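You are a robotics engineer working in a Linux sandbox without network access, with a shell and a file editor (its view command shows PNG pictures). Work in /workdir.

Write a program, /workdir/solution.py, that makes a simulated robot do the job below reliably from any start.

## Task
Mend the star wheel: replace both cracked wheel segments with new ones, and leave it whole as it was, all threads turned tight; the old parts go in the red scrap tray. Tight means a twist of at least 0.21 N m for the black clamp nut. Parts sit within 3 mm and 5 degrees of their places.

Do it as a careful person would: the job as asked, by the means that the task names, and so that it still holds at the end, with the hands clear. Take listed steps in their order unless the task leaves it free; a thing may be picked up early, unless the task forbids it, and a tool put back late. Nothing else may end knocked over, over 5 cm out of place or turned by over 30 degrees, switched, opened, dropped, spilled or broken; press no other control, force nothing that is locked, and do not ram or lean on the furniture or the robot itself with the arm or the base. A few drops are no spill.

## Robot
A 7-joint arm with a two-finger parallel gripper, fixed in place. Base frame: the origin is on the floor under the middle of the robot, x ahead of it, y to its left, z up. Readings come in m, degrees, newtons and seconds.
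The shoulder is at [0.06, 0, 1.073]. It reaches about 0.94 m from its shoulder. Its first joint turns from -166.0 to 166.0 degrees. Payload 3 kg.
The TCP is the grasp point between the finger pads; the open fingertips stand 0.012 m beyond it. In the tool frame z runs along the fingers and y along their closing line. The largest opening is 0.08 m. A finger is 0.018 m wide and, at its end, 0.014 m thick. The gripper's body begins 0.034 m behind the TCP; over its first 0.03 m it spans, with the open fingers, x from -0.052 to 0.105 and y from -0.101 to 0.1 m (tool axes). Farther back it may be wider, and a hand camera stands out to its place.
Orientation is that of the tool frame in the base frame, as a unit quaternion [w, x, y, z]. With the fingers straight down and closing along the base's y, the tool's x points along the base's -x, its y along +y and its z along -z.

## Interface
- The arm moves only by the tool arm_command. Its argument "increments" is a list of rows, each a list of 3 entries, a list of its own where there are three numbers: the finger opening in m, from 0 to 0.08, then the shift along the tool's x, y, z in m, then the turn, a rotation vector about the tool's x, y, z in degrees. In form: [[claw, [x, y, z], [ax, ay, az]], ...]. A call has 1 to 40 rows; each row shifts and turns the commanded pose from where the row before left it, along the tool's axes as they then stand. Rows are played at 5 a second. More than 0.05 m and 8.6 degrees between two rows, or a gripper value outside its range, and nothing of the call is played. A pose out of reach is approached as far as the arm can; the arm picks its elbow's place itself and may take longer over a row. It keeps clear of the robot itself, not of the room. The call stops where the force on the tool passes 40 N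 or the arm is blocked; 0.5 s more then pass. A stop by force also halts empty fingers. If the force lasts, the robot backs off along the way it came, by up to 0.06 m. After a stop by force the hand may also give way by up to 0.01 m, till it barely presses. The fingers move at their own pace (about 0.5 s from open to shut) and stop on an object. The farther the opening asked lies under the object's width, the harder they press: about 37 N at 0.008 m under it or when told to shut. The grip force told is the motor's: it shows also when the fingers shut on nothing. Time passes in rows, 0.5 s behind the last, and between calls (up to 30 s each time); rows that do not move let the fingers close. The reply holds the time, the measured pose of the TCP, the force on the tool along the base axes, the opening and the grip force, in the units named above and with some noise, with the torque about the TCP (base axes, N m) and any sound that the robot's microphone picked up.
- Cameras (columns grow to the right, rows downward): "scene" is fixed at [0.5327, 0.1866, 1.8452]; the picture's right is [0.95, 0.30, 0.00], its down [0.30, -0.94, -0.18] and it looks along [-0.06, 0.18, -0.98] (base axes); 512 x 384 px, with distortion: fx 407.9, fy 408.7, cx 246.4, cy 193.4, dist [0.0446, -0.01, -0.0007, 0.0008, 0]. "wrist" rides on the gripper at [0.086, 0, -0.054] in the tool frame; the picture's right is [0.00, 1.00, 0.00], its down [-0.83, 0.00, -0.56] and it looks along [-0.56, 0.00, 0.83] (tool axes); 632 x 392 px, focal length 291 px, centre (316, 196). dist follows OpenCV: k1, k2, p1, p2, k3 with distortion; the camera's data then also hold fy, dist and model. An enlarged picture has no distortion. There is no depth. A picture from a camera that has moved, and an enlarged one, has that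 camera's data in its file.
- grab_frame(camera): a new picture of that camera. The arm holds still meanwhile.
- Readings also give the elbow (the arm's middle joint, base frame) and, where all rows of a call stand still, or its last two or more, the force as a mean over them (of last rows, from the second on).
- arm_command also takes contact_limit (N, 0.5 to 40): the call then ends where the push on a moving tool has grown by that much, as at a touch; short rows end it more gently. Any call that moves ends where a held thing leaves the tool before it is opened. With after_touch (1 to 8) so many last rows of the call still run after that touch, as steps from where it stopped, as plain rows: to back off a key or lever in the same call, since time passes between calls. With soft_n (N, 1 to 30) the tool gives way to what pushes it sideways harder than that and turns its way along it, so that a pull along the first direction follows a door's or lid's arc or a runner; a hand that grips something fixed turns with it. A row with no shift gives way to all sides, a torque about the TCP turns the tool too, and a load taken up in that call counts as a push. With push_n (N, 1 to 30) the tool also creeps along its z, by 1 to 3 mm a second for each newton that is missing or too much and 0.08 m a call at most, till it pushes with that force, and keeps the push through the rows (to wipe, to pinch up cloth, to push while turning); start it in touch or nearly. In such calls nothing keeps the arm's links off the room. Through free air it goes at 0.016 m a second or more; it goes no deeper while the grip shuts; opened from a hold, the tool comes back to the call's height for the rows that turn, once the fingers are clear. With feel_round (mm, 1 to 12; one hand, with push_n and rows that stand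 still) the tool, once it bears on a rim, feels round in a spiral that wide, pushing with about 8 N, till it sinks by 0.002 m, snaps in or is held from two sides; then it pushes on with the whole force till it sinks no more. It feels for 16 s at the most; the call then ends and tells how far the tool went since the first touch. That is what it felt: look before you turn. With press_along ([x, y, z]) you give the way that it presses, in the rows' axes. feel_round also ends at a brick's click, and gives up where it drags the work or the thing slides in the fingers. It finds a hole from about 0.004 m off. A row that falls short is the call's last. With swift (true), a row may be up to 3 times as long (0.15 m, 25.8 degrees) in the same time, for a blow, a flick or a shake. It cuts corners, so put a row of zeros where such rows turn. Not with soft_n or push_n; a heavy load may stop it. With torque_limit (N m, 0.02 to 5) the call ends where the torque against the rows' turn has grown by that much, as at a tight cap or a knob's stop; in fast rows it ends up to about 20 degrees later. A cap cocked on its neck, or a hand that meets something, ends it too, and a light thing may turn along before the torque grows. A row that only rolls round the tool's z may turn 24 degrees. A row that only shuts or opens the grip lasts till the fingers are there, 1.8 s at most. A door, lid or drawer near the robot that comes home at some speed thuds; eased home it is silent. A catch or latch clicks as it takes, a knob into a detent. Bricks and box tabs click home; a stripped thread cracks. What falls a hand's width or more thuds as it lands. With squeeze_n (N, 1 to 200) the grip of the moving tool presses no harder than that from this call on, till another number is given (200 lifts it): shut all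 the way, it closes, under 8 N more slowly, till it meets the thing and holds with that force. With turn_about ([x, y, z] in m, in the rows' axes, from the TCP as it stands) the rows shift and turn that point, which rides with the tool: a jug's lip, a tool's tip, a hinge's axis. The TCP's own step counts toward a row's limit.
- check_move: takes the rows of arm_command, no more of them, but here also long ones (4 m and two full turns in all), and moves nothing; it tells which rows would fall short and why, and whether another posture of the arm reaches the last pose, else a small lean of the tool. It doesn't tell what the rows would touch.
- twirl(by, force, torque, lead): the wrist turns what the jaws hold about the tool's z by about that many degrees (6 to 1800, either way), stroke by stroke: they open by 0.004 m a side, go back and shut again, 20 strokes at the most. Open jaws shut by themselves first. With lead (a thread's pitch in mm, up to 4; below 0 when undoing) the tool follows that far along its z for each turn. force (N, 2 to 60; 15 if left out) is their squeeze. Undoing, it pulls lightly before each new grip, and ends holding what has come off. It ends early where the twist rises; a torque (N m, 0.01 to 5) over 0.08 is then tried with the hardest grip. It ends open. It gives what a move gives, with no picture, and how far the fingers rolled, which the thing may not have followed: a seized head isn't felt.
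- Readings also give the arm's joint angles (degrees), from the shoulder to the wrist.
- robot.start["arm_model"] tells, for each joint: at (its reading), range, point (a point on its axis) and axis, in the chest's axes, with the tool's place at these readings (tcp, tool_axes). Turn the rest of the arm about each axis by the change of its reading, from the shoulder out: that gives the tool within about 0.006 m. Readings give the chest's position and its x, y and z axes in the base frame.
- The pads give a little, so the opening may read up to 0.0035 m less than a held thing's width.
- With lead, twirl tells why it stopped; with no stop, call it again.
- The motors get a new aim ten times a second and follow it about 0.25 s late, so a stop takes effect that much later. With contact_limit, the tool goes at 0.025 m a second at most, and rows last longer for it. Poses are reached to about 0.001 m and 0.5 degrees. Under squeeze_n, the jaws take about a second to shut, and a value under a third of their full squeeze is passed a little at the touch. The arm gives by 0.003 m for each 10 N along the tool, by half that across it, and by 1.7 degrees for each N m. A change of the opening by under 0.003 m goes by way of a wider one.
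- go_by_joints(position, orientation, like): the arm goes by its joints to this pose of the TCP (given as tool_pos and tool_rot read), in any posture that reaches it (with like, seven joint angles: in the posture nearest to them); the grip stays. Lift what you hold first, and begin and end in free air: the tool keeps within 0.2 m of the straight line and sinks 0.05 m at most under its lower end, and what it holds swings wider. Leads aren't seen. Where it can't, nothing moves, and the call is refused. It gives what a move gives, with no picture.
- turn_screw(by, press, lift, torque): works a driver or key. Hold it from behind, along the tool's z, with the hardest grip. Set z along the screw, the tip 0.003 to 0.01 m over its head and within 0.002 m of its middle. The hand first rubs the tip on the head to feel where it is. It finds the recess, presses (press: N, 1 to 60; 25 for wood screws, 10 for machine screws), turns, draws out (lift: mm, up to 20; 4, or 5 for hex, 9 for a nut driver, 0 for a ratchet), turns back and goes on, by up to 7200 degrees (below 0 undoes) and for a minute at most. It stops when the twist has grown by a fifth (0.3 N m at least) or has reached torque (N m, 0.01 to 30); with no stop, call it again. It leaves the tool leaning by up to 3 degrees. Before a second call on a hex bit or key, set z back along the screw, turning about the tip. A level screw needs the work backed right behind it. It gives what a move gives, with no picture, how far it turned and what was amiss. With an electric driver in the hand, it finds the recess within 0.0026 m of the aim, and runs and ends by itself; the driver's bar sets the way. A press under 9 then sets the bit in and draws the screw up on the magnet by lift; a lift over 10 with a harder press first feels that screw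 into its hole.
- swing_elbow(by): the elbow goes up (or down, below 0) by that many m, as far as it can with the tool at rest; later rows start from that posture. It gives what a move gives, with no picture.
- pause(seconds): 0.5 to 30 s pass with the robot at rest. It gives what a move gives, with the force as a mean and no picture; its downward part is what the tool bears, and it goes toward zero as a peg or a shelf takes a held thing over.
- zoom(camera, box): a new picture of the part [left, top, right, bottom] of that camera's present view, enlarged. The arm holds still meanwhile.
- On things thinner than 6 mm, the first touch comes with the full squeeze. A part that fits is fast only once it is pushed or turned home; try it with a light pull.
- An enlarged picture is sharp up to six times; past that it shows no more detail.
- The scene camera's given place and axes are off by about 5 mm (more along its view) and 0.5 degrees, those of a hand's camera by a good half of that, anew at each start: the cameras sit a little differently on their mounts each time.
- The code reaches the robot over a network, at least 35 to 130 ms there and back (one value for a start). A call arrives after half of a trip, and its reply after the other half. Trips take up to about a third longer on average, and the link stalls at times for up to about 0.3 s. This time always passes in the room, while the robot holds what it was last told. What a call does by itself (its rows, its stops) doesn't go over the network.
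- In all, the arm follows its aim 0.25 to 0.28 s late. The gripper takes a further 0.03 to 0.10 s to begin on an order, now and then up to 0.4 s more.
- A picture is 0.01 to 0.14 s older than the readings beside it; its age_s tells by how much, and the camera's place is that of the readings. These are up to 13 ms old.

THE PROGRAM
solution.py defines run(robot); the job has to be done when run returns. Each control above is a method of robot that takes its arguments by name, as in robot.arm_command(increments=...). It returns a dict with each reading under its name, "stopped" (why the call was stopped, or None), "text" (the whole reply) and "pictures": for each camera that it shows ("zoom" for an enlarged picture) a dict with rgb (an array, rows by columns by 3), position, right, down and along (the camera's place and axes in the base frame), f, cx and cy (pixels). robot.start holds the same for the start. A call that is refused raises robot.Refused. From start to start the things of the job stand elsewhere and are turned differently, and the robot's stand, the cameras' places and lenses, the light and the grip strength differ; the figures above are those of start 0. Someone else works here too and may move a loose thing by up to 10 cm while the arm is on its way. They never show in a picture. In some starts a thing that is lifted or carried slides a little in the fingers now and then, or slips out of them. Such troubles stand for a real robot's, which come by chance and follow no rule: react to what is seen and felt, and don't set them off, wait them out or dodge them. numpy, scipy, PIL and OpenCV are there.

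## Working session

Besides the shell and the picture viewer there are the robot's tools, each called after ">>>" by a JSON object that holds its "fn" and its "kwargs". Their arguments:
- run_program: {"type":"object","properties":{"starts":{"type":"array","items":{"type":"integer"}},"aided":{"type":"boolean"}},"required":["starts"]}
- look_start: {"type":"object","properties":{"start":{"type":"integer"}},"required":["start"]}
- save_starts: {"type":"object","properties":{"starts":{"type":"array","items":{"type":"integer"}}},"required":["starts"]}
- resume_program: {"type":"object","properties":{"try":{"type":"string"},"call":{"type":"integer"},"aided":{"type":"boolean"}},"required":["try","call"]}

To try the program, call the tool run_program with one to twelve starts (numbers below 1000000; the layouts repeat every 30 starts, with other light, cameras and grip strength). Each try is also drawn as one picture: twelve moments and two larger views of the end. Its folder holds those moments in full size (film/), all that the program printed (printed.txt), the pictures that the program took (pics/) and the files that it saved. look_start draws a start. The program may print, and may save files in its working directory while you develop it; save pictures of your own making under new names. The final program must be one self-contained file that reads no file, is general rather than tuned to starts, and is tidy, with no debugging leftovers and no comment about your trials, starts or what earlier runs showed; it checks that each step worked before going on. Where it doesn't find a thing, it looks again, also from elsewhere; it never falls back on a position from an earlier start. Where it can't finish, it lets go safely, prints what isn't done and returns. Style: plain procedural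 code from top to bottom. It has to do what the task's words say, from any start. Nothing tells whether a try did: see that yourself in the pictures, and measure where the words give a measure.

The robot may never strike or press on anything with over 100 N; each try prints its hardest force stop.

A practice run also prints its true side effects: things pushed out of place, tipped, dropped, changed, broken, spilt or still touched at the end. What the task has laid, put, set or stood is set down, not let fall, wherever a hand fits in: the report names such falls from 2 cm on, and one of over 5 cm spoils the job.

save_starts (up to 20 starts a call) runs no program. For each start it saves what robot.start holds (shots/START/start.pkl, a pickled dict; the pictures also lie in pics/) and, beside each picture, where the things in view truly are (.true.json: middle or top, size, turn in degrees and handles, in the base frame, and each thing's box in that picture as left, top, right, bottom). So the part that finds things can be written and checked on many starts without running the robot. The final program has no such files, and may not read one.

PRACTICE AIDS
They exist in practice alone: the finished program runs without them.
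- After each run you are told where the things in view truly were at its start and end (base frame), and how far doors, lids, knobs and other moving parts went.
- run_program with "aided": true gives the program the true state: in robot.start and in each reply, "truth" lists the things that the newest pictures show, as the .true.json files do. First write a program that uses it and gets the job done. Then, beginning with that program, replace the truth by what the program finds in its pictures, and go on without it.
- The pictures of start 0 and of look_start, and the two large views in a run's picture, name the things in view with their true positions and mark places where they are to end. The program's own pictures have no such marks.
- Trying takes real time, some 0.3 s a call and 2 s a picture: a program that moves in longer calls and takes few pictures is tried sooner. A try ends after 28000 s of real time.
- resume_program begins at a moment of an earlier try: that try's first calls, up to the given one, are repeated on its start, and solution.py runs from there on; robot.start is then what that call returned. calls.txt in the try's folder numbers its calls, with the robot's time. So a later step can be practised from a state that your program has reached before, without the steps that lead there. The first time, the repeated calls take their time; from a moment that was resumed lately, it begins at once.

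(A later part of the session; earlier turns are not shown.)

>>> {"fn": "run_program", "kwargs": {"starts": [0,2,5,7,11,14,17,21,24,27], "aided": true}}

```text
start 0: the program ran to its end; ended at 800 s after 369 calls; force stops 0; side effects: none; picture: runs/040_start0/film.png
truly, at the start (base frame, m): blue wheel segment middle [0.629, 0.488, 0.81], turned -45.0 degrees; blue wheel segment middle [0.494, 0.651, 0.748], turned -105.0 degrees; blue wheel segment middle [0.271, 0.58, 0.748], turned -80.0 degrees; blue wheel segment middle [0.629, 0.368, 0.81], turned -135.0 degrees; round clamp plate middle [0.569, 0.428, 0.846], turned -45.0 degrees; black clamp nut middle [0.6, 0.459, 0.836], turned -45.0 degrees; black clamp nut middle [0.527, 0.439, 0.836], turned -45.0 degrees; black clamp nut middle [0.581, 0.385, 0.836], turned -45.0 degrees; cracked wheel segment middle [0.509, 0.488, 0.81], turned 45.0 degrees; cracked wheel segment middle [0.509, 0.368, 0.81], turned 135.0 degrees; red scrap tray top [0.781, 0.216, 0.744], turned -45.0 degrees
truly, at the end (base frame, m): blue wheel segment middle [0.629, 0.487, 0.81], turned -45.0 degrees; blue wheel segment middle [0.493, 0.659, 0.748], turned -111.0 degrees; blue wheel segment middle [0.266, 0.581, 0.748], turned -81.0 degrees; blue wheel segment middle [0.629, 0.368, 0.81], turned -135.0 degrees; round clamp plate middle [0.146, 0.768, 0.768], turned 45.0 degrees; black clamp nut middle [0.589, 0.173, 0.75], turned 1.0 degrees; black clamp nut middle [0.644, 0.118, 0.75], turned -149.0 degrees; black clamp nut middle [0.693, 0.066, 0.75], turned -104.0 degrees; cracked wheel segment middle [0.888, 0.0, 0.748], turned 51.0 degrees; cracked wheel segment middle [0.51, 0.368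, 0.81], turned 135.0 degrees; red scrap tray top [0.781, 0.216, 0.744], turned -45.0 degrees
DROP plate [0.455 0.52  0.894]
The plate slipped out.
Looking for the plate.
Looking for the cracked segment.
The cracked segment slipped out.
Looking for the cracked segment.
Stopped because the cracked segment was not found again. Not done: put the cracked segments in the tray; fit the new segments and the plate; put the nuts back and tighten them; check the result.

start 2: the program ran to its end; ended at 1803 s after 941 calls; force stops 0; side effects: none; picture: runs/040_start2/film.png
truly, at the start (base frame, m): blue wheel segment middle [0.594, 0.452, 0.81], turned -45.0 degrees; blue wheel segment middle [0.45, 0.493, 0.748], turned -153.0 degrees; blue wheel segment middle [0.18, 0.633, 0.748], turned -75.0 degrees; blue wheel segment middle [0.594, 0.333, 0.81], turned -135.0 degrees; round clamp plate middle [0.534, 0.392, 0.846], turned -45.0 degrees; black clamp nut middle [0.565, 0.424, 0.836], turned -45.0 degrees; black clamp nut middle [0.491, 0.404, 0.836], turned -45.0 degrees; black clamp nut middle [0.545, 0.35, 0.836], turned -45.0 degrees; cracked wheel segment middle [0.474, 0.452, 0.81], turned 45.0 degrees; cracked wheel segment middle [0.474, 0.333, 0.81], turned 135.0 degrees; red scrap tray top [0.746, 0.18, 0.744], turned -45.0 degrees
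truly, at the end (base frame, m): blue wheel segment middle [0.594, 0.452, 0.81], turned -45.0 degrees; blue wheel segment middle [0.475, 0.333, 0.81], turned 135.0 degrees; blue wheel segment middle [0.474, 0.452, 0.81], turned 45.0 degrees; blue wheel segment middle [0.594, 0.333, 0.81], turned -135.0 degrees; round clamp plate middle [0.535, 0.393, 0.846], turned -45.0 degrees; black clamp nut middle [0.565, 0.424, 0.836], turned -35.0 degrees; black clamp nut middle [0.491, 0.404, 0.836], turned -24.0 degrees; black clamp nut middle [0.545, 0.35, 0.836], turned -49.0 degrees; cracked wheel segment middle [0.715, 0.215, 0.752], turned 45.0 degrees; cracked wheel segment middle [0.785, 0.146, 0.752], turned -135.0 degrees; red scrap tray top [0.744, 0.182, 0.744], turned -45.0 degrees; red scrap tray middle [0.744, 0.182, 0.757], turned -45.0 degrees
DROP plate [0.378 0.581 0.889]
The plate slipped out.
Looking for the plate.
DROP cracked segment [0.684 0.243 0.869]
The cracked segment slipped out.
Looking for the cracked segment.
Looking for the new segment.
DROP new segment [0.314 0.548 0.836]
The new segment slipped out.
Looking for the new segment.
DROP new segment [0.292 0.569 0.835]
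The new segment slipped out.
Looking for the new segment.
The wheel is mended, its nuts are tight and the cracked segments lie in the tray.

start 5: the program ran to its end; ended at 1154 s after 553 calls; force stops 0; side effects: none; picture: runs/040_start5/film.png
truly, at the start (base frame, m): blue wheel segment middle [0.523, 0.382, 0.81], turned -45.0 degrees; blue wheel segment middle [0.248, 0.607, 0.748], turned -148.0 degrees; blue wheel segment middle [0.293, 0.429, 0.748], turned 49.0 degrees; blue wheel segment middle [0.523, 0.262, 0.81], turned -135.0 degrees; round clamp plate middle [0.463, 0.322, 0.846], turned -45.0 degrees; black clamp nut middle [0.494, 0.353, 0.836], turned -45.0 degrees; black clamp nut middle [0.421, 0.333, 0.836], turned -45.0 degrees; black clamp nut middle [0.474, 0.279, 0.836], turned -45.0 degrees; cracked wheel segment middle [0.403, 0.382, 0.81], turned 45.0 degrees; cracked wheel segment middle [0.403, 0.262, 0.81], turned 135.0 degrees; red scrap tray top [0.675, 0.11, 0.744], turned -45.0 degrees; red scrap tray middle [0.675, 0.11, 0.757], turned -45.0 degrees
truly, at the end (base frame, m): blue wheel segment middle [0.523, 0.382, 0.81], turned -45.0 degrees; blue wheel segment middle [0.403, 0.382, 0.81], turned 45.0 degrees; blue wheel segment middle [0.403, 0.262, 0.81], turned 135.0 degrees; blue wheel segment middle [0.542, 0.244, 0.783], turned -127.0 degrees; round clamp plate middle [0.05, 0.672, 0.768], turned -75.0 degrees; black clamp nut middle [0.751, -0.049, 0.75], turned -45.0 degrees; black clamp nut middle [0.484, 0.067, 0.75], turned -160.0 degrees; black clamp nut middle [0.726, -0.116, 0.75], turned -100.0 degrees; cracked wheel segment middle [0.714, 0.074, 0.752], turned -135.0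 degrees; cracked wheel segment middle [0.642, 0.144, 0.752], turned 45.0 degrees; red scrap tray top [0.676, 0.109, 0.744], turned -45.0 degrees; leaflet middle [0.783, 0.488, 0.873], turned -48.0 degrees; red scrap tray middle [0.676, 0.109, 0.757], turned -45.0 degrees
The plate slipped out.
Looking for the plate.
DROP plate [0.05  0.672 0.855]
The plate slipped out.
Looking for the plate.
DROP cracked segment [0.582 0.203 0.869]
The cracked segment slipped out.
Looking for the cracked segment.
Looking for the new segment.
DROP new segment [0.241 0.433 0.774]
The new segment slipped out.
Stopped because the hand can't get at the segment. Not done: fit the new segments and the plate; put the nuts back and tighten them; check the result.

start 7: the program ran to its end; ended at 990 s after 463 calls; force stops 0; side effects: none; picture: runs/040_start7/film.png
truly, at the start (base frame, m): blue wheel segment middle [0.629, 0.417, 0.81], turned -45.0 degrees; blue wheel segment middle [0.435, 0.703, 0.748], turned -63.0 degrees; blue wheel segment middle [0.31, 0.507, 0.748], turned -85.0 degrees; blue wheel segment middle [0.629, 0.297, 0.81], turned -135.0 degrees; round clamp plate middle [0.569, 0.357, 0.846], turned -45.0 degrees; black clamp nut middle [0.6, 0.388, 0.836], turned -45.0 degrees; black clamp nut middle [0.527, 0.369, 0.836], turned -45.0 degrees; black clamp nut middle [0.581, 0.315, 0.836], turned -45.0 degrees; cracked wheel segment middle [0.509, 0.417, 0.81], turned 45.0 degrees; cracked wheel segment middle [0.509, 0.297, 0.81], turned 135.0 degrees; red scrap tray top [0.781, 0.145, 0.744], turned -45.0 degrees
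truly, at the end (base frame, m): blue wheel segment middle [0.629, 0.417, 0.81], turned -45.0 degrees; blue wheel segment middle [0.435, 0.703, 0.748], turned -63.0 degrees; blue wheel segment middle [0.31, 0.507, 0.748], turned -85.0 degrees; blue wheel segment middle [0.629, 0.298, 0.81], turned -134.0 degrees; round clamp plate middle [0.179, 0.687, 0.768], turned 45.0 degrees; black clamp nut middle [0.59, 0.102, 0.75], turned -39.0 degrees; black clamp nut middle [0.643, 0.048, 0.75], turned -163.0 degrees; black clamp nut middle [0.694, -0.004, 0.75], turned -103.0 degrees; cracked wheel segment middle [0.816, 0.108, 0.752], turned -135.0 degrees; cracked wheel segment middle [0.476, 0.269, 0.783], turned 122.0 degrees; red scrap tray top [0.781, 0.145, 0.744], turned -45.0 degrees; leaflet middle [0.808, 0.585, 0.873], turned -41.0 degrees; red scrap tray middle [0.781, 0.145, 0.757], turned -45.0 degrees
DROP cracked segment [0.636 0.291 0.869]
The cracked segment slipped out.
Looking for the cracked segment.
DROP cracked segment [0.434 0.563 0.869]
The cracked segment slipped out.
DROP cracked segment [0.564 0.404 0.869]
The cracked segment slipped out.
Looking for the cracked segment.
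Looking for the cracked segment.
DROP cracked segment [0.512 0.3   0.869]
The cracked segment slipped out.
Stopped because the hand can't get at the cracked segment. Not done: put the cracked segments in the tray; fit the new segments and the plate; put the nuts back and tighten them; check the result.

start 11: the program ran to its end; ended at 1625 s after 836 calls; force stops 1, the hardest at 40 N; side effects: none; picture: runs/040_start11/film.png
truly, at the start (base frame, m): blue wheel segment middle [0.59, 0.0, 0.81], turned -90.0 degrees; blue wheel segment middle [0.773, 0.267, 0.748], turned 160.0 degrees; blue wheel segment middle [0.486, 0.385, 0.748], turned 12.0 degrees; blue wheel segment middle [0.505, -0.085, 0.81], turned 180.0 degrees; round clamp plate middle [0.505, 0.0, 0.846], turned -90.0 degrees; black clamp nut middle [0.549, 0.0, 0.836], turned -90.0 degrees; black clamp nut middle [0.483, 0.038, 0.836], turned -90.0 degrees; black clamp nut middle [0.483, -0.038, 0.836], turned -90.0 degrees; cracked wheel segment middle [0.505, 0.085, 0.81], turned 0.0 degrees; cracked wheel segment middle [0.42, 0.0, 0.81], turned 90.0 degrees; red scrap tray top [0.505, -0.3, 0.744], turned -90.0 degrees; red scrap tray middle [0.505, -0.3, 0.757], turned -90.0 degrees
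truly, at the end (base frame, m): blue wheel segment middle [0.59, 0.0, 0.81], turned -90.0 degrees; blue wheel segment middle [0.42, 0.0, 0.81], turned 90.0 degrees; blue wheel segment middle [0.505, 0.085, 0.81], turned 0.0 degrees; blue wheel segment middle [0.505, -0.084, 0.81], turned -180.0 degrees; round clamp plate middle [0.505, 0.0, 0.846], turned 150.0 degrees; black clamp nut middle [0.549, 0.0, 0.836], turned -80.0 degrees; black clamp nut middle [0.483, 0.038, 0.836], turned -78.0 degrees; black clamp nut middle [0.483, -0.038, 0.836], turned -82.0 degrees; cracked wheel segment middle [0.502, -0.253, 0.752], turned 0.0 degrees; cracked wheel segment middle [0.507, -0.35, 0.752], turned -180.0 degrees; red scrap tray top [0.505, -0.3, 0.744], turned -90.0 degrees; red scrap tray middle [0.505, -0.3, 0.757], turned -90.0 degrees
DROP plate [0.505 0.    0.897]
The plate slipped out.
Looking for the plate.
DROP cracked segment [ 0.505 -0.006  0.869]
The cracked segment slipped out.
Looking for the cracked segment.
DROP cracked segment [ 0.423 -0.     0.841]
The cracked segment slipped out.
Looking for the cracked segment.
The wheel is mended, its nuts are tight and the cracked segments lie in the tray.

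start 14: the program ran to its end; ended at 1613 s after 820 calls; force stops 0; side effects: none; picture: runs/040_start14/film.png
truly, at the start (base frame, m): blue wheel segment middle [0.488, 0.417, 0.81], turned -45.0 degrees; blue wheel segment middle [0.246, 0.382, 0.748], turned 105.0 degrees; blue wheel segment middle [0.118, 0.671, 0.748], turned 4.0 degrees; blue wheel segment middle [0.488, 0.297, 0.81], turned -135.0 degrees; round clamp plate middle [0.428, 0.357, 0.846], turned -45.0 degrees; black clamp nut middle [0.459, 0.388, 0.836], turned -45.0 degrees; black clamp nut middle [0.385, 0.368, 0.836], turned -45.0 degrees; black clamp nut middle [0.439, 0.315, 0.836], turned -45.0 degrees; cracked wheel segment middle [0.368, 0.417, 0.81], turned 45.0 degrees; cracked wheel segment middle [0.368, 0.297, 0.81], turned 135.0 degrees; red scrap tray top [0.64, 0.145, 0.744], turned -45.0 degrees
truly, at the end (base frame, m): blue wheel segment middle [0.487, 0.417, 0.81], turned -45.0 degrees; blue wheel segment middle [0.368, 0.298, 0.81], turned 135.0 degrees; blue wheel segment middle [0.368, 0.417, 0.81], turned 45.0 degrees; blue wheel segment middle [0.488, 0.297, 0.81], turned -135.0 degrees; round clamp plate middle [0.429, 0.358, 0.846], turned -165.0 degrees; black clamp nut middle [0.459, 0.388, 0.836], turned -36.0 degrees; black clamp nut middle [0.385, 0.368, 0.836], turned -32.0 degrees; black clamp nut middle [0.439, 0.315, 0.836], turned -42.0 degrees; cracked wheel segment middle [0.607, 0.179, 0.752], turned 45.0 degrees; cracked wheel segment middle [0.674, 0.11, 0.752], turned -135.0 degrees; red scrap tray top [0.64, 0.145, 0.744], turned -45.0 degrees; red scrap tray middle [0.64, 0.145, 0.757], turned -45.0 degrees
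DROP plate [0.397 0.421 0.898]
The plate slipped out.
Looking for the plate.
DROP cracked segment [0.574 0.175 0.845]
The cracked segment slipped out.
Looking for the cracked segment.
Looking for the cracked segment.
Looking for the new segment.
The wheel is mended, its nuts are tight and the cracked segments lie in the tray.

start 17: the program ran to its end; ended at 1233 s after 638 calls; force stops 0; side effects: none; picture: runs/040_start17/film.png
truly, at the start (base frame, m): blue wheel segment middle [0.594, 0.523, 0.81], turned -45.0 degrees; blue wheel segment middle [0.469, 0.628, 0.748], turned -138.0 degrees; blue wheel segment middle [0.265, 0.739, 0.748], turned 29.0 degrees; blue wheel segment middle [0.594, 0.403, 0.81], turned -135.0 degrees; round clamp plate middle [0.534, 0.463, 0.846], turned -45.0 degrees; black clamp nut middle [0.565, 0.494, 0.836], turned -45.0 degrees; black clamp nut middle [0.491, 0.475, 0.836], turned -45.0 degrees; black clamp nut middle [0.545, 0.421, 0.836], turned -45.0 degrees; cracked wheel segment middle [0.474, 0.523, 0.81], turned 45.0 degrees; cracked wheel segment middle [0.474, 0.403, 0.81], turned 135.0 degrees; red scrap tray top [0.746, 0.251, 0.744], turned -45.0 degrees
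truly, at the end (base frame, m): blue wheel segment middle [0.594, 0.523, 0.81], turned -45.0 degrees; blue wheel segment middle [0.474, 0.403, 0.81], turned 135.0 degrees; blue wheel segment middle [0.437, 0.549, 0.784], turned 81.0 degrees; blue wheel segment middle [0.594, 0.403, 0.81], turned -135.0 degrees; round clamp plate middle [0.279, 0.654, 0.768], turned 43.0 degrees; black clamp nut middle [0.555, 0.207, 0.75], turned -9.0 degrees; black clamp nut middle [0.608, 0.156, 0.75], turned -165.0 degrees; black clamp nut middle [0.779, 0.049, 0.75], turned -100.0 degrees; cracked wheel segment middle [0.714, 0.287, 0.752], turned 45.0 degrees; cracked wheel segment middle [0.782, 0.216, 0.752], turned -135.0 degrees; red scrap tray top [0.746, 0.251, 0.744], turned -45.0 degrees; red scrap tray middle [0.746, 0.251, 0.757], turned -45.0 degrees
DROP cracked segment [0.679 0.281 0.844]
The cracked segment slipped out.
Looking for the cracked segment.
DROP new segment [0.49  0.666 0.78 ]
The new segment slipped out.
Looking for the new segment.
DROP new segment [0.446 0.551 0.858]
The new segment slipped out.
Looking for the new segment.
DROP plate [0.392 0.51  0.899]
The plate slipped out.
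Looking for the plate.
Looking for the new segment.
Stopped because the hand can't get at the new segment. Not done: fit the new segments and the plate; put the nuts back and tighten them; check the result.

start 21: the program ran to its end; ended at 1798 s after 918 calls; force stops 0; side effects: none; picture: runs/040_start21/film.png
truly, at the start (base frame, m): blue wheel segment middle [0.594, 0.382, 0.81], turned -45.0 degrees; blue wheel segment middle [0.376, 0.531, 0.748], turned 121.0 degrees; blue wheel segment middle [0.218, 0.457, 0.748], turned 108.0 degrees; blue wheel segment middle [0.594, 0.262, 0.81], turned -135.0 degrees; round clamp plate middle [0.534, 0.322, 0.846], turned -45.0 degrees; black clamp nut middle [0.565, 0.353, 0.836], turned -45.0 degrees; black clamp nut middle [0.491, 0.333, 0.836], turned -45.0 degrees; black clamp nut middle [0.545, 0.279, 0.836], turned -45.0 degrees; cracked wheel segment middle [0.474, 0.382, 0.81], turned 45.0 degrees; cracked wheel segment middle [0.474, 0.262, 0.81], turned 135.0 degrees; red scrap tray top [0.746, 0.11, 0.744], turned -45.0 degrees
truly, at the end (base frame, m): blue wheel segment middle [0.594, 0.382, 0.81], turned -45.0 degrees; blue wheel segment middle [0.474, 0.262, 0.81], turned 135.0 degrees; blue wheel segment middle [0.474, 0.382, 0.81], turned 45.0 degrees; blue wheel segment middle [0.594, 0.262, 0.81], turned -135.0 degrees; round clamp plate middle [0.535, 0.322, 0.846], turned -45.0 degrees; black clamp nut middle [0.565, 0.353, 0.836], turned -50.0 degrees; black clamp nut middle [0.491, 0.333, 0.836], turned -53.0 degrees; black clamp nut middle [0.545, 0.279, 0.836], turned -25.0 degrees; cracked wheel segment middle [0.716, 0.145, 0.752], turned 45.0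 degrees; cracked wheel segment middle [0.786, 0.075, 0.752], turned -135.0 degrees; red scrap tray top [0.746, 0.11, 0.744], turned -45.0 degrees; red scrap tray middle [0.746, 0.11, 0.757], turned -45.0 degrees
DROP plate [0.534 0.322 0.887]
The plate slipped out.
Looking for the plate.
DROP plate [0.193 0.704 0.809]
The plate slipped out.
The cracked segment slipped out.
Looking for the cracked segment.
DROP cracked segment [0.434 0.628 0.869]
The cracked segment slipped out.
DROP cracked segment [0.429 0.635 0.779]
The cracked segment slipped out.
The cracked segment slipped out.
Looking for the cracked segment.
The wheel is mended, its nuts are tight and the cracked segments lie in the tray.

start 24: the program ran to its end; ended at 1009 s after 435 calls; force stops 4, the hardest at 54 N; side effects: none; picture: runs/040_start24/film.png
truly, at the start (base frame, m): blue wheel segment middle [0.64, -0.1, 0.81], turned -90.0 degrees; blue wheel segment middle [0.689, 0.298, 0.748], turned 13.0 degrees; blue wheel segment middle [0.555, 0.127, 0.748], turned 173.0 degrees; blue wheel segment middle [0.555, -0.185, 0.81], turned 180.0 degrees; round clamp plate middle [0.555, -0.1, 0.846], turned -90.0 degrees; black clamp nut middle [0.599, -0.1, 0.836], turned -90.0 degrees; black clamp nut middle [0.533, -0.062, 0.836], turned -90.0 degrees; black clamp nut middle [0.533, -0.138, 0.836], turned -90.0 degrees; cracked wheel segment middle [0.555, -0.015, 0.81], turned 0.0 degrees; cracked wheel segment middle [0.47, -0.1, 0.81], turned 90.0 degrees; red scrap tray top [0.555, -0.4, 0.744], turned -90.0 degrees
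truly, at the end (base frame, m): blue wheel segment middle [0.64, -0.1, 0.81], turned -90.0 degrees; blue wheel segment middle [0.689, 0.298, 0.748], turned 13.0 degrees; blue wheel segment middle [0.556, 0.127, 0.748], turned 174.0 degrees; blue wheel segment middle [0.555, -0.185, 0.81], turned 180.0 degrees; round clamp plate middle [0.555, 0.072, 0.782], turned -72.0 degrees; black clamp nut middle [0.464, -0.565, 0.75], turned -81.0 degrees; black clamp nut middle [0.389, -0.294, 0.75], turned 155.0 degrees; black clamp nut middle [0.72, -0.37, 0.75], turned -144.0 degrees; cracked wheel segment middle [0.553, 0.016, 0.763], turned -21.0 degrees; cracked wheel segment middle [0.47, -0.1, 0.81], turned 90.0 degrees; red scrap tray top [0.555, -0.4, 0.744], turned -90.0 degrees; leaflet middle [0.841, -0.03, 0.873], turned -97.0 degrees
DROP plate [0.538 0.104 0.89 ]
The plate slipped out.
Looking for the segment.
Looking for the segment.
Looking for the segment.
Stopped because the segment was not found again. Not done: take off the nuts and the plate; put the cracked segments in the tray; fit the new segments and the plate; put the nuts back and tighten them; check the result.

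start 27: the program ran to its end; ended at 777 s after 367 calls; force stops 0; side effects: none; picture: runs/040_start27/film.png
truly, at the start (base frame, m): blue wheel segment middle [0.523, 0.452, 0.81], turned -45.0 degrees; blue wheel segment middle [0.378, 0.562, 0.748], turned 145.0 degrees; blue wheel segment middle [0.273, 0.461, 0.748], turned -58.0 degrees; blue wheel segment middle [0.523, 0.333, 0.81], turned -135.0 degrees; round clamp plate middle [0.463, 0.392, 0.846], turned -45.0 degrees; black clamp nut middle [0.494, 0.424, 0.836], turned -45.0 degrees; black clamp nut middle [0.421, 0.404, 0.836], turned -45.0 degrees; black clamp nut middle [0.475, 0.35, 0.836], turned -45.0 degrees; cracked wheel segment middle [0.403, 0.452, 0.81], turned 45.0 degrees; cracked wheel segment middle [0.403, 0.333, 0.81], turned 135.0 degrees; red scrap tray top [0.675, 0.18, 0.744], turned -45.0 degrees
truly, at the end (base frame, m): blue wheel segment middle [0.523, 0.452, 0.81], turned -46.0 degrees; blue wheel segment middle [0.369, 0.584, 0.748], turned 129.0 degrees; blue wheel segment middle [0.249, 0.459, 0.748], turned -46.0 degrees; blue wheel segment middle [0.523, 0.333, 0.81], turned -135.0 degrees; round clamp plate middle [0.146, 0.69, 0.768], turned 45.0 degrees; black clamp nut middle [0.486, 0.137, 0.75], turned -12.0 degrees; black clamp nut middle [0.761, 0.032, 0.75], turned -161.0 degrees; black clamp nut middle [0.707, -0.024, 0.75], turned -108.0 degrees; cracked wheel segment middle [0.88, 0.064, 0.748], turned 75.0 degrees; cracked wheel segment middle [0.403, 0.333, 0.81], turned 135.0 degrees; red scrap tray top [0.675, 0.18, 0.744], turned -45.0 degrees
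DROP plate [0.431 0.422 0.899]
The plate slipped out.
Looking for the plate.
Looking for the cracked segment.
Looking for the cracked segment.
Stopped because the cracked segment was not found again. Not done: put the cracked segments in the tray; fit the new segments and the plate; put the nuts back and tighten them; check the result.
```

```bash
cd /workdir; ls; wc -l src/*; ls runs | tail -30
```

```text
dev
pics
runs
shots
solution.py
src
start0
  276 src/a_geometry.py
  119 src/b_motion.py
  327 src/c_vision.py
  251 src/d_survey.py
  310 src/e_handling.py
  316 src/f_job.py
 1599 total
030_start31
031_start38
032_start13
032_start29
032_start8
033_start8
034_start8
035_start16
035_start38
036_start1
036_start12
036_start19
036_start22
036_start25
036_start26
036_start4
036_start9
037_start22
038_start22
039_start22
040_start0
040_start11
040_start14
040_start17
040_start2
040_start21
040_start24
040_start27
040_start5
040_start7
```

```bash
cd /workdir; cat src/a_geometry.py src/b_motion.py
```

```text
"""Mend the star wheel: swap its cracked segments for new ones and clamp it up again.

Poses are 4 x 4 matrices in the base frame. A part's own frame lies in its underside
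with z up; a segment's lies on the wheel's axis, with x toward the segment's middle.
"""

from types import SimpleNamespace

import cv2
import numpy as np
from numpy.linalg import inv, norm
from scipy.ndimage import map_coordinates
from scipy.optimize import least_squares
from scipy.spatial.transform import Rotation

# The wheel's make, in m. Heights count from the carrier that the segments lie on.
BENCH = -0.062
BENCH_EDGE = -0.22
SEGMENT_THICKNESS = 0.016
PLATE_THICKNESS = 0.008
NUT_HEIGHT = 0.020
STUD_CIRCLE = 0.044
STUD_TOP = 0.033
STUD_ANGLES = (0, 120, 240)
SLOT_ANGLES = (0, 90, 180, 270)
THREAD_PITCH = 0.00125
TRAY_FLOOR = 0.004
LEAFLET_WIDTH, LEAFLET_DEPTH, LEAFLET_HEIGHT = 0.42, 0.193, 0.265

SNUG = 0.12         # N m, as a nut meets the plate
TIGHT = 0.55        # N m at its peaks, so that the steady twist is well above the 0.21 asked for
STROKE = 48         # degrees either way before a finger meets the plate's knob
SHOULDER = np.array([0.06, 0.0, 1.073])
DOWN = np.diag([-1.0, 1.0, -1.0, 1.0])

arm = SimpleNamespace(robot=None, reading=None, aim=None, claw=None, mount=None, held=None)
world = SimpleNamespace(wheel=None, tray=None, things=[])


# ---------------------------------------------------------------- poses

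def shift(x=0.0, y=0.0, z=0.0):
    pose = np.eye(4)
    pose[:3, 3] = x, y, z
    return pose


def twist(six):
    """The pose of a shift (m) and a rotation vector (radians), or a stack of such."""
    six = np.array(six, float)
    pose = np.zeros(six.shape[:-1] + (4, 4)) + np.eye(4)
    pose[..., :3, 3] = six[..., :3]
    pose[..., :3, :3] = Rotation.from_rotvec(six[..., 3:]).as_matrix()
    return pose


def turn(axis, degrees):
    return twist(np.radians(degrees) * np.eye(6)[3 + "xyz".index(axis)])


def apply(pose, points):
    """The points moved by a pose, or by each of a stack of poses."""
    if pose.ndim == 3:
        return points @ pose[:, :3, :3].swapaxes(1, 2) + pose[:, None, :3, 3]
    return points @ pose[:3, :3].T + pose[:3, 3]


def raised(pose, by):
    return shift(z=by) @ pose


def at_height(pose, height):
    return raised(pose, height - pose[2, 3])


def gap(a, b):
    """Distance in m and angle in degrees between two poses."""
    step = inv(a) @ b
    return norm(step[:3, 3]), np.degrees(Rotation.from_matrix(step[:3, :3]).magnitude())


def azimuth(pose):
    return np.degrees(np.arctan2(*(pose[:2, 3] - SHOULDER[:2])[::-1]))


def yaw_and_lean(hand):
    """The hand's yaw, unwrapped to the wrist's range, and its lean from straight down."""
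    axes = hand[:3, :3] @ DOWN[:3, :3]
    yaw = np.degrees(np.arctan2(axes[1, 0] - axes[0, 1], axes[0, 0] + axes[1, 1]))
    lean = Rotation.from_matrix(turn("z", -yaw)[:3, :3] @ axes).as_rotvec()
    return azimuth(hand) + (yaw - azimuth(hand) + 135) % 360 - 135, lean


def wrist_turn(hand):
    """How far the wrist stands from the middle of its range, in degrees."""
    return abs(yaw_and_lean(hand)[0] - azimuth(hand) - 43)


# ---------------------------------------------------------------- shapes
# A face is a function that gives the signed distance from a flat outline.

def disc(radius, angle=0.0, away=0.0):
    middle = (turn("z", angle) @ shift(away))[:2, 3]
    return lambda q: norm(q - middle, axis=-1) - radius


def oblong(half_x, half_y, corner=0.001):
    core = np.array([half_x, half_y]) - corner
    return lambda q: norm(np.maximum(abs(q) - core, 0), axis=-1) + np.minimum((abs(q) - core).max(-1), 0) - corner


def wheel_face(q):
    radius = norm(q, axis=-1)
    angle = (np.arctan2(q[..., 1], q[..., 0]) + np.pi / 12) % (np.pi / 6) - np.pi / 12
    pocket = 0.0185 - np.hypot(radius * np.cos(angle) - 0.124, radius * np.sin(angle))
    return np.maximum(radius - 0.130, pocket)


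def segment_face(q):
    ends = (abs(q[..., 1]) - q[..., 0]) / np.sqrt(2) + 0.0004
    return np.max([wheel_face(q), 0.058 - norm(q, axis=-1), ends], axis=0)


def hole_face(q):
    return np.min([disc(0.00475, angle, STUD_CIRCLE)(q) for angle in STUD_ANGLES], axis=0)


def plate_face(q):
    return np.maximum(disc(0.080)(q), -hole_face(q))


def nut_face(q):
    return np.maximum(disc(0.0141)(q), -disc(0.0041)(q))


def tray_face(q):
    return oblong(0.1120, 0.1070, 0.012)(q)


def leaflet_side_face(q):
    slope = np.array([-LEAFLET_HEIGHT, LEAFLET_DEPTH]) / np.hypot(LEAFLET_HEIGHT, LEAFLET_DEPTH)
    return np.max([q @ slope, -q[..., 1], q[..., 0] - LEAFLET_DEPTH], axis=0) - 0.008


def outward(face, points):
    slope = np.stack([face(points + step) - face(points - step) for step in 1e-5 * np.eye(2)], -1)
    return slope / np.maximum(norm(slope, axis=-1, keepdims=True), 1e-12)


def prism(face, low, high, every=3, pose=np.eye(4)):
    """A face drawn up from low to high, with an outline point every few mm."""
    ticks = np.arange(-0.3, 0.3, 0.001)
    filled = (face(np.stack(np.meshgrid(ticks, ticks), -1)) < 0).astype(np.uint8)
    contours = cv2.findContours(filled, cv2.RETR_LIST, cv2.CHAIN_APPROX_NONE)[0]
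    outline = ticks[np.vstack([contour[::every, 0] for contour in contours])]
    for _ in range(3):
        outline = outline - face(outline)[:, None] * outward(face, outline)
    rims = np.vstack([np.c_[outline, np.full(len(outline), z)] for z in (low, high)])
    return SimpleNamespace(face=face, low=low, high=high, inward=inv(pose), outline=outline,
                           normals=outward(face, outline), points=apply(pose, rims))


SOLIDS = {
    "segment": [prism(segment_face, 0, SEGMENT_THICKNESS)],
    "plate": [prism(plate_face, 0, PLATE_THICKNESS, 2), prism(disc(0.009), 0.008, 0.056)],
    "nut": [prism(nut_face, 0.0055, NUT_HEIGHT, 2), prism(disc(0.011), 0, 0.005)],
    "tray": [prism(oblong(0.003, half), 0, 0.035, 10, turn("z", angle) @ shift(away))
             for angle, away, half in ((0, 0.112, 0.11), (90, 0.107, 0.115), (180, 0.112, 0.11), (270, 0.107, 0.115))],
    "stand": [prism(oblong(0.08, 0.08), BENCH, BENCH + 0.012, 10), prism(disc(0.10), -0.012, 0, 8)]
             + [prism(disc(0.005, angle, STUD_CIRCLE), 0, STUD_TOP) for angle in STUD_ANGLES],
    "leaflet": [prism(leaflet_side_face, -LEAFLET_WIDTH / 2 - 0.008, LEAFLET_WIDTH / 2 + 0.008,
                      10, turn("x", 90))],
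}
OUTLINES = {
    "wheel": prism(wheel_face, 0, SEGMENT_THICKNESS, 4),
    "tray": prism(tray_face, 0, 0.035, 8),
    **{kind: SOLIDS[kind][0] for kind in ("segment", "plate", "nut")},
}
MIDDLES = {"segment": shift(0.088), "plate": shift(), "nut": shift(), "tray": shift()}


def make_thing(kind, pose, place="bench", name=None):
    return SimpleNamespace(kind=kind, pose=pose, place=place, name=name or kind, in_hand=None, grasp=None)


def add_thing(kind, pose, place="bench", name=None):
    thing = make_thing(kind, pose, place, name)
    world.things.append(thing)
    return thing


def others(*parts):
    return [thing for thing in world.things if not any(thing is part for part in parts)]


def middle(kind, pose):
    return (pose @ MIDDLES[kind])[..., :3, 3]


def laid_flat(kind, pose, height):
    """The level pose at this height that has the same middle and heading."""
    yaw = np.degrees(np.arctan2(pose[1, 0] - pose[0, 1], pose[0, 0] + pose[1, 1]))
    return shift(*middle(kind, pose)[:2], height) @ turn("z", yaw) @ inv(MIDDLES[kind])


def bench_height():
    return world.wheel[2, 3] + BENCH


def body_points(kind, pose):
    return apply(pose, np.vstack([solid.points for solid in SOLIDS[kind]]))


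def lowest(kind, pose):
    return body_points(kind, pose)[:, 2].min()


def solid_distance(solid, points):
    points = apply(solid.inward, points)
    across = solid.face(points[..., :2])
    along = np.maximum(solid.low - points[..., 2], points[..., 2] - solid.high)
    return (np.hypot(np.maximum(across, 0), np.maximum(along, 0))
            + np.minimum(np.maximum(across, along), 0))


def distance(points, things):
    """Each point's distance from the nearest of these things."""
    nearest = np.ones(points.shape[:-1])
    for thing in things:
        local = apply(inv(thing.pose), points)
        for solid in SOLIDS[thing.kind]:
            nearest = np.minimum(nearest, solid_distance(solid, local))
    return nearest


def block(xs, ys, zs, spacing):
    """Points over the surface of a box."""
    ticks = [np.linspace(*ends, 2 + int(abs(ends[1] - ends[0]) / spacing)) for ends in (xs, ys, zs)]
    solid = np.stack(np.meshgrid(*ticks, indexing="ij"), -1)
    skin = np.ones(solid.shape[:3], bool)
    skin[1:-1, 1:-1, 1:-1] = False
    return solid[skin]


FINGER = block((-0.009, 0.009), (0, 0.014), (-0.036, 0.012), 0.008)
FINGER[:, 1] *= np.interp(FINGER[:, 2], (-0.024, 0.012), (1.9, 1.0))
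HAND_BODY = np.vstack([
    block((-0.020, 0.020), (-0.101, 0.101), (-0.050, -0.034), 0.012),
    block((-0.032, 0.032), (-0.101, 0.101), (-0.115, -0.060), 0.020),
    block((-0.052, -0.025), (-0.018, 0.018), (-0.083, -0.045), 0.015),
    block((0.074, 0.110), (-0.014, 0.014), (-0.084, -0.048), 0.012),
    block((0.030, 0.085), (-0.010, 0.010), (-0.100, -0.070), 0.020),
    block((-0.050, 0.050), (-0.050, 0.050), (-0.300, -0.120), 0.040),
])


def fingers(opening):
    finger = FINGER + [0, opening / 2, 0]
    return finger, finger * [1, -1, 1]


def hand_room(hands, opening, things, gripped=()):
    """The room that the hand has to spare at these poses; below zero it is too close."""
    tips = np.array([apply(hand, np.vstack(fingers(opening))) for hand in hands])
    body = np.array([apply(hand, HAND_BODY) for hand in hands])
    return min(distance(tips, things).min() - 0.002, distance(body, [*things, *gripped]).min() - 0.006,
               tips[..., 2].min() - bench_height() - 0.001, body[..., 2].min() - bench_height() - 0.006)


def in_reach(hand):
    wrist = hand[:3, 3] - 0.207 * hand[:3, 2] - SHOULDER
    along = wrist @ hand[:3, 2]
    stretch = np.hypot(along, norm(wrist - along * hand[:3, 2]) - 0.088)
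    return stretch < 0.705 and norm(wrist[:2]) > 0.27 and wrist_turn(hand) < 143


# ---------------------------------------------------------------- moving

def tool():
    w, x, y, z = arm.reading["tool_rot"]
    return twist([*arm.reading["tool_pos"], *Rotation.from_quat([x, y, z, w]).as_rotvec()])


def line(start, end, step=0.04, swing=8.0):
    """Poses from start to end, at most step (m) and swing (degrees) apart."""
    (yaw0, lean0), (yaw1, lean1) = yaw_and_lean(start), yaw_and_lean(end)
    way = end[:3, 3] - start[:3, 3]
    angle = np.hypot(yaw1 - yaw0, np.degrees(norm(lean1 - lean0)))
    count = max(1, int(np.ceil(max(norm(way) / step, angle / swing) - 0.001)))
    return [shift(*start[:3, 3] + share * way) @ turn("z", yaw0 + share * (yaw1 - yaw0))
            @ twist([0, 0, 0, *lean0 + share * (lean1 - lean0)]) @ DOWN
            for share in np.arange(1, count + 1) / count]


def as_rows(steps):
    rows, last = [], arm.aim
    for claw, pose in steps:
        step, last = inv(last) @ pose, pose
        swing = Rotation.from_matrix(step[:3, :3]).as_rotvec(degrees=True)
        rows.append([float(claw), step[:3, 3].round(7).tolist(), swing.round(5).tolist()])
    return rows


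def play(steps, **options):
    """Run (opening, pose) steps. False if the arm stopped short.

    The fingers close gently, and press with all their force from the next call on.
    """
    for first in range(0, len(steps), 40):
        batch = steps[first:first + 40]
        squeeze = 25 if arm.claw or any(claw for claw, _ in batch) else 200
        arm.reading = arm.robot.arm_command(increments=as_rows(batch), squeeze_n=squeeze, **options)
        arm.claw, arm.aim = batch[-1]
        if arm.held:
            arm.held.pose = tool() @ arm.held.in_hand
        if arm.reading["stopped"] or "out of reach" in arm.reading["text"]:
            arm.aim = tool()
            return False
    return True


def move(goal, step=0.04, **options):
    return play([(arm.claw, pose) for pose in line(arm.aim, goal, step)], **options)


def grip(opening):
    play([(opening, arm.aim)])


def settle(goal):
    """Nudge the hand until it measures up to the goal."""
    for _ in range(6):
        error = tool()[:3, 3] - goal[:3, 3]
        if norm(error[:2]) < 0.0005 and abs(error[2]) < 0.001 and gap(tool(), goal)[1] < 0.35:
            break
        arm.aim = tool()
        if not move(goal):
            return False
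    arm.aim = goal
    return True


def is_holding():
    return arm.held is not None and abs(arm.reading["width"] - arm.held.grasp.width) < arm.held.grasp.leeway


def load_points(kind, in_hand, hands):
    """The points of a held part at these poses of the hand."""
    points = body_points(kind, in_hand)[::2]
    return np.array([apply(hand, points) for hand in hands])


def is_open_air(hands):
    """Whether hand and load pass these poses well clear of all, and over any loose thing."""
    things = others(arm.held)
    points = np.array([apply(hand, np.vstack(fingers(arm.claw))) for hand in hands])
    if arm.held:
        points = np.hstack([points, load_points(arm.held.kind, arm.held.in_hand, hands)])
    return (points[..., 2].min() > bench_height() + 0.04 and distance(points, things).min() > 0.012
            and hand_room(hands, arm.claw, things) > 0.008)


def route(start, goal):
    """Up, across at the lowest clear height, and down; by way of the wheel if need be."""
    over_wheel = shift(*world.wheel[:3, 3]) @ turn("z", azimuth(world.wheel)) @ shift(-0.1) @ DOWN
    for corners in ([start, goal], [start, over_wheel, goal]):
        for rise in np.arange(0, 0.3, 0.015):
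            height = min(start[2, 3], goal[2, 3]) + rise
            stops = [at_height(corner, max(height, corner[2, 3])) for corner in corners]
            across = [pose for a, b in zip(stops, stops[1:]) for pose in line(a, b, 0.02)]
            if all(map(in_reach, across)) and is_open_air([stops[0]] + across):
                return [start] + stops + [goal]
    return None


def travel(goal):
    """Go to the goal through free air, from higher up if the arm is stopped. False if the load is lost."""
    for _ in range(2):
        stops = route(arm.aim, goal)
        if stops is None:
            raise RuntimeError("there is no clear way for the arm")
        pace = (0.015, 6.0) if arm.held else (0.04, 8.0)
        steps = []
        for start, end in zip(stops, stops[1:]):
            if end is goal or not np.allclose(start, end):
                steps += [(arm.claw, pose) for pose in line(start, end, *pace) + [end]]
        arrived = play(steps)
        if arm.held and not is_holding():
            return False
        if arrived:
            return True
        move(raised(arm.aim, 0.06), step=0.01, contact_limit=10)
    raise RuntimeError("the arm was stopped on its way")
```

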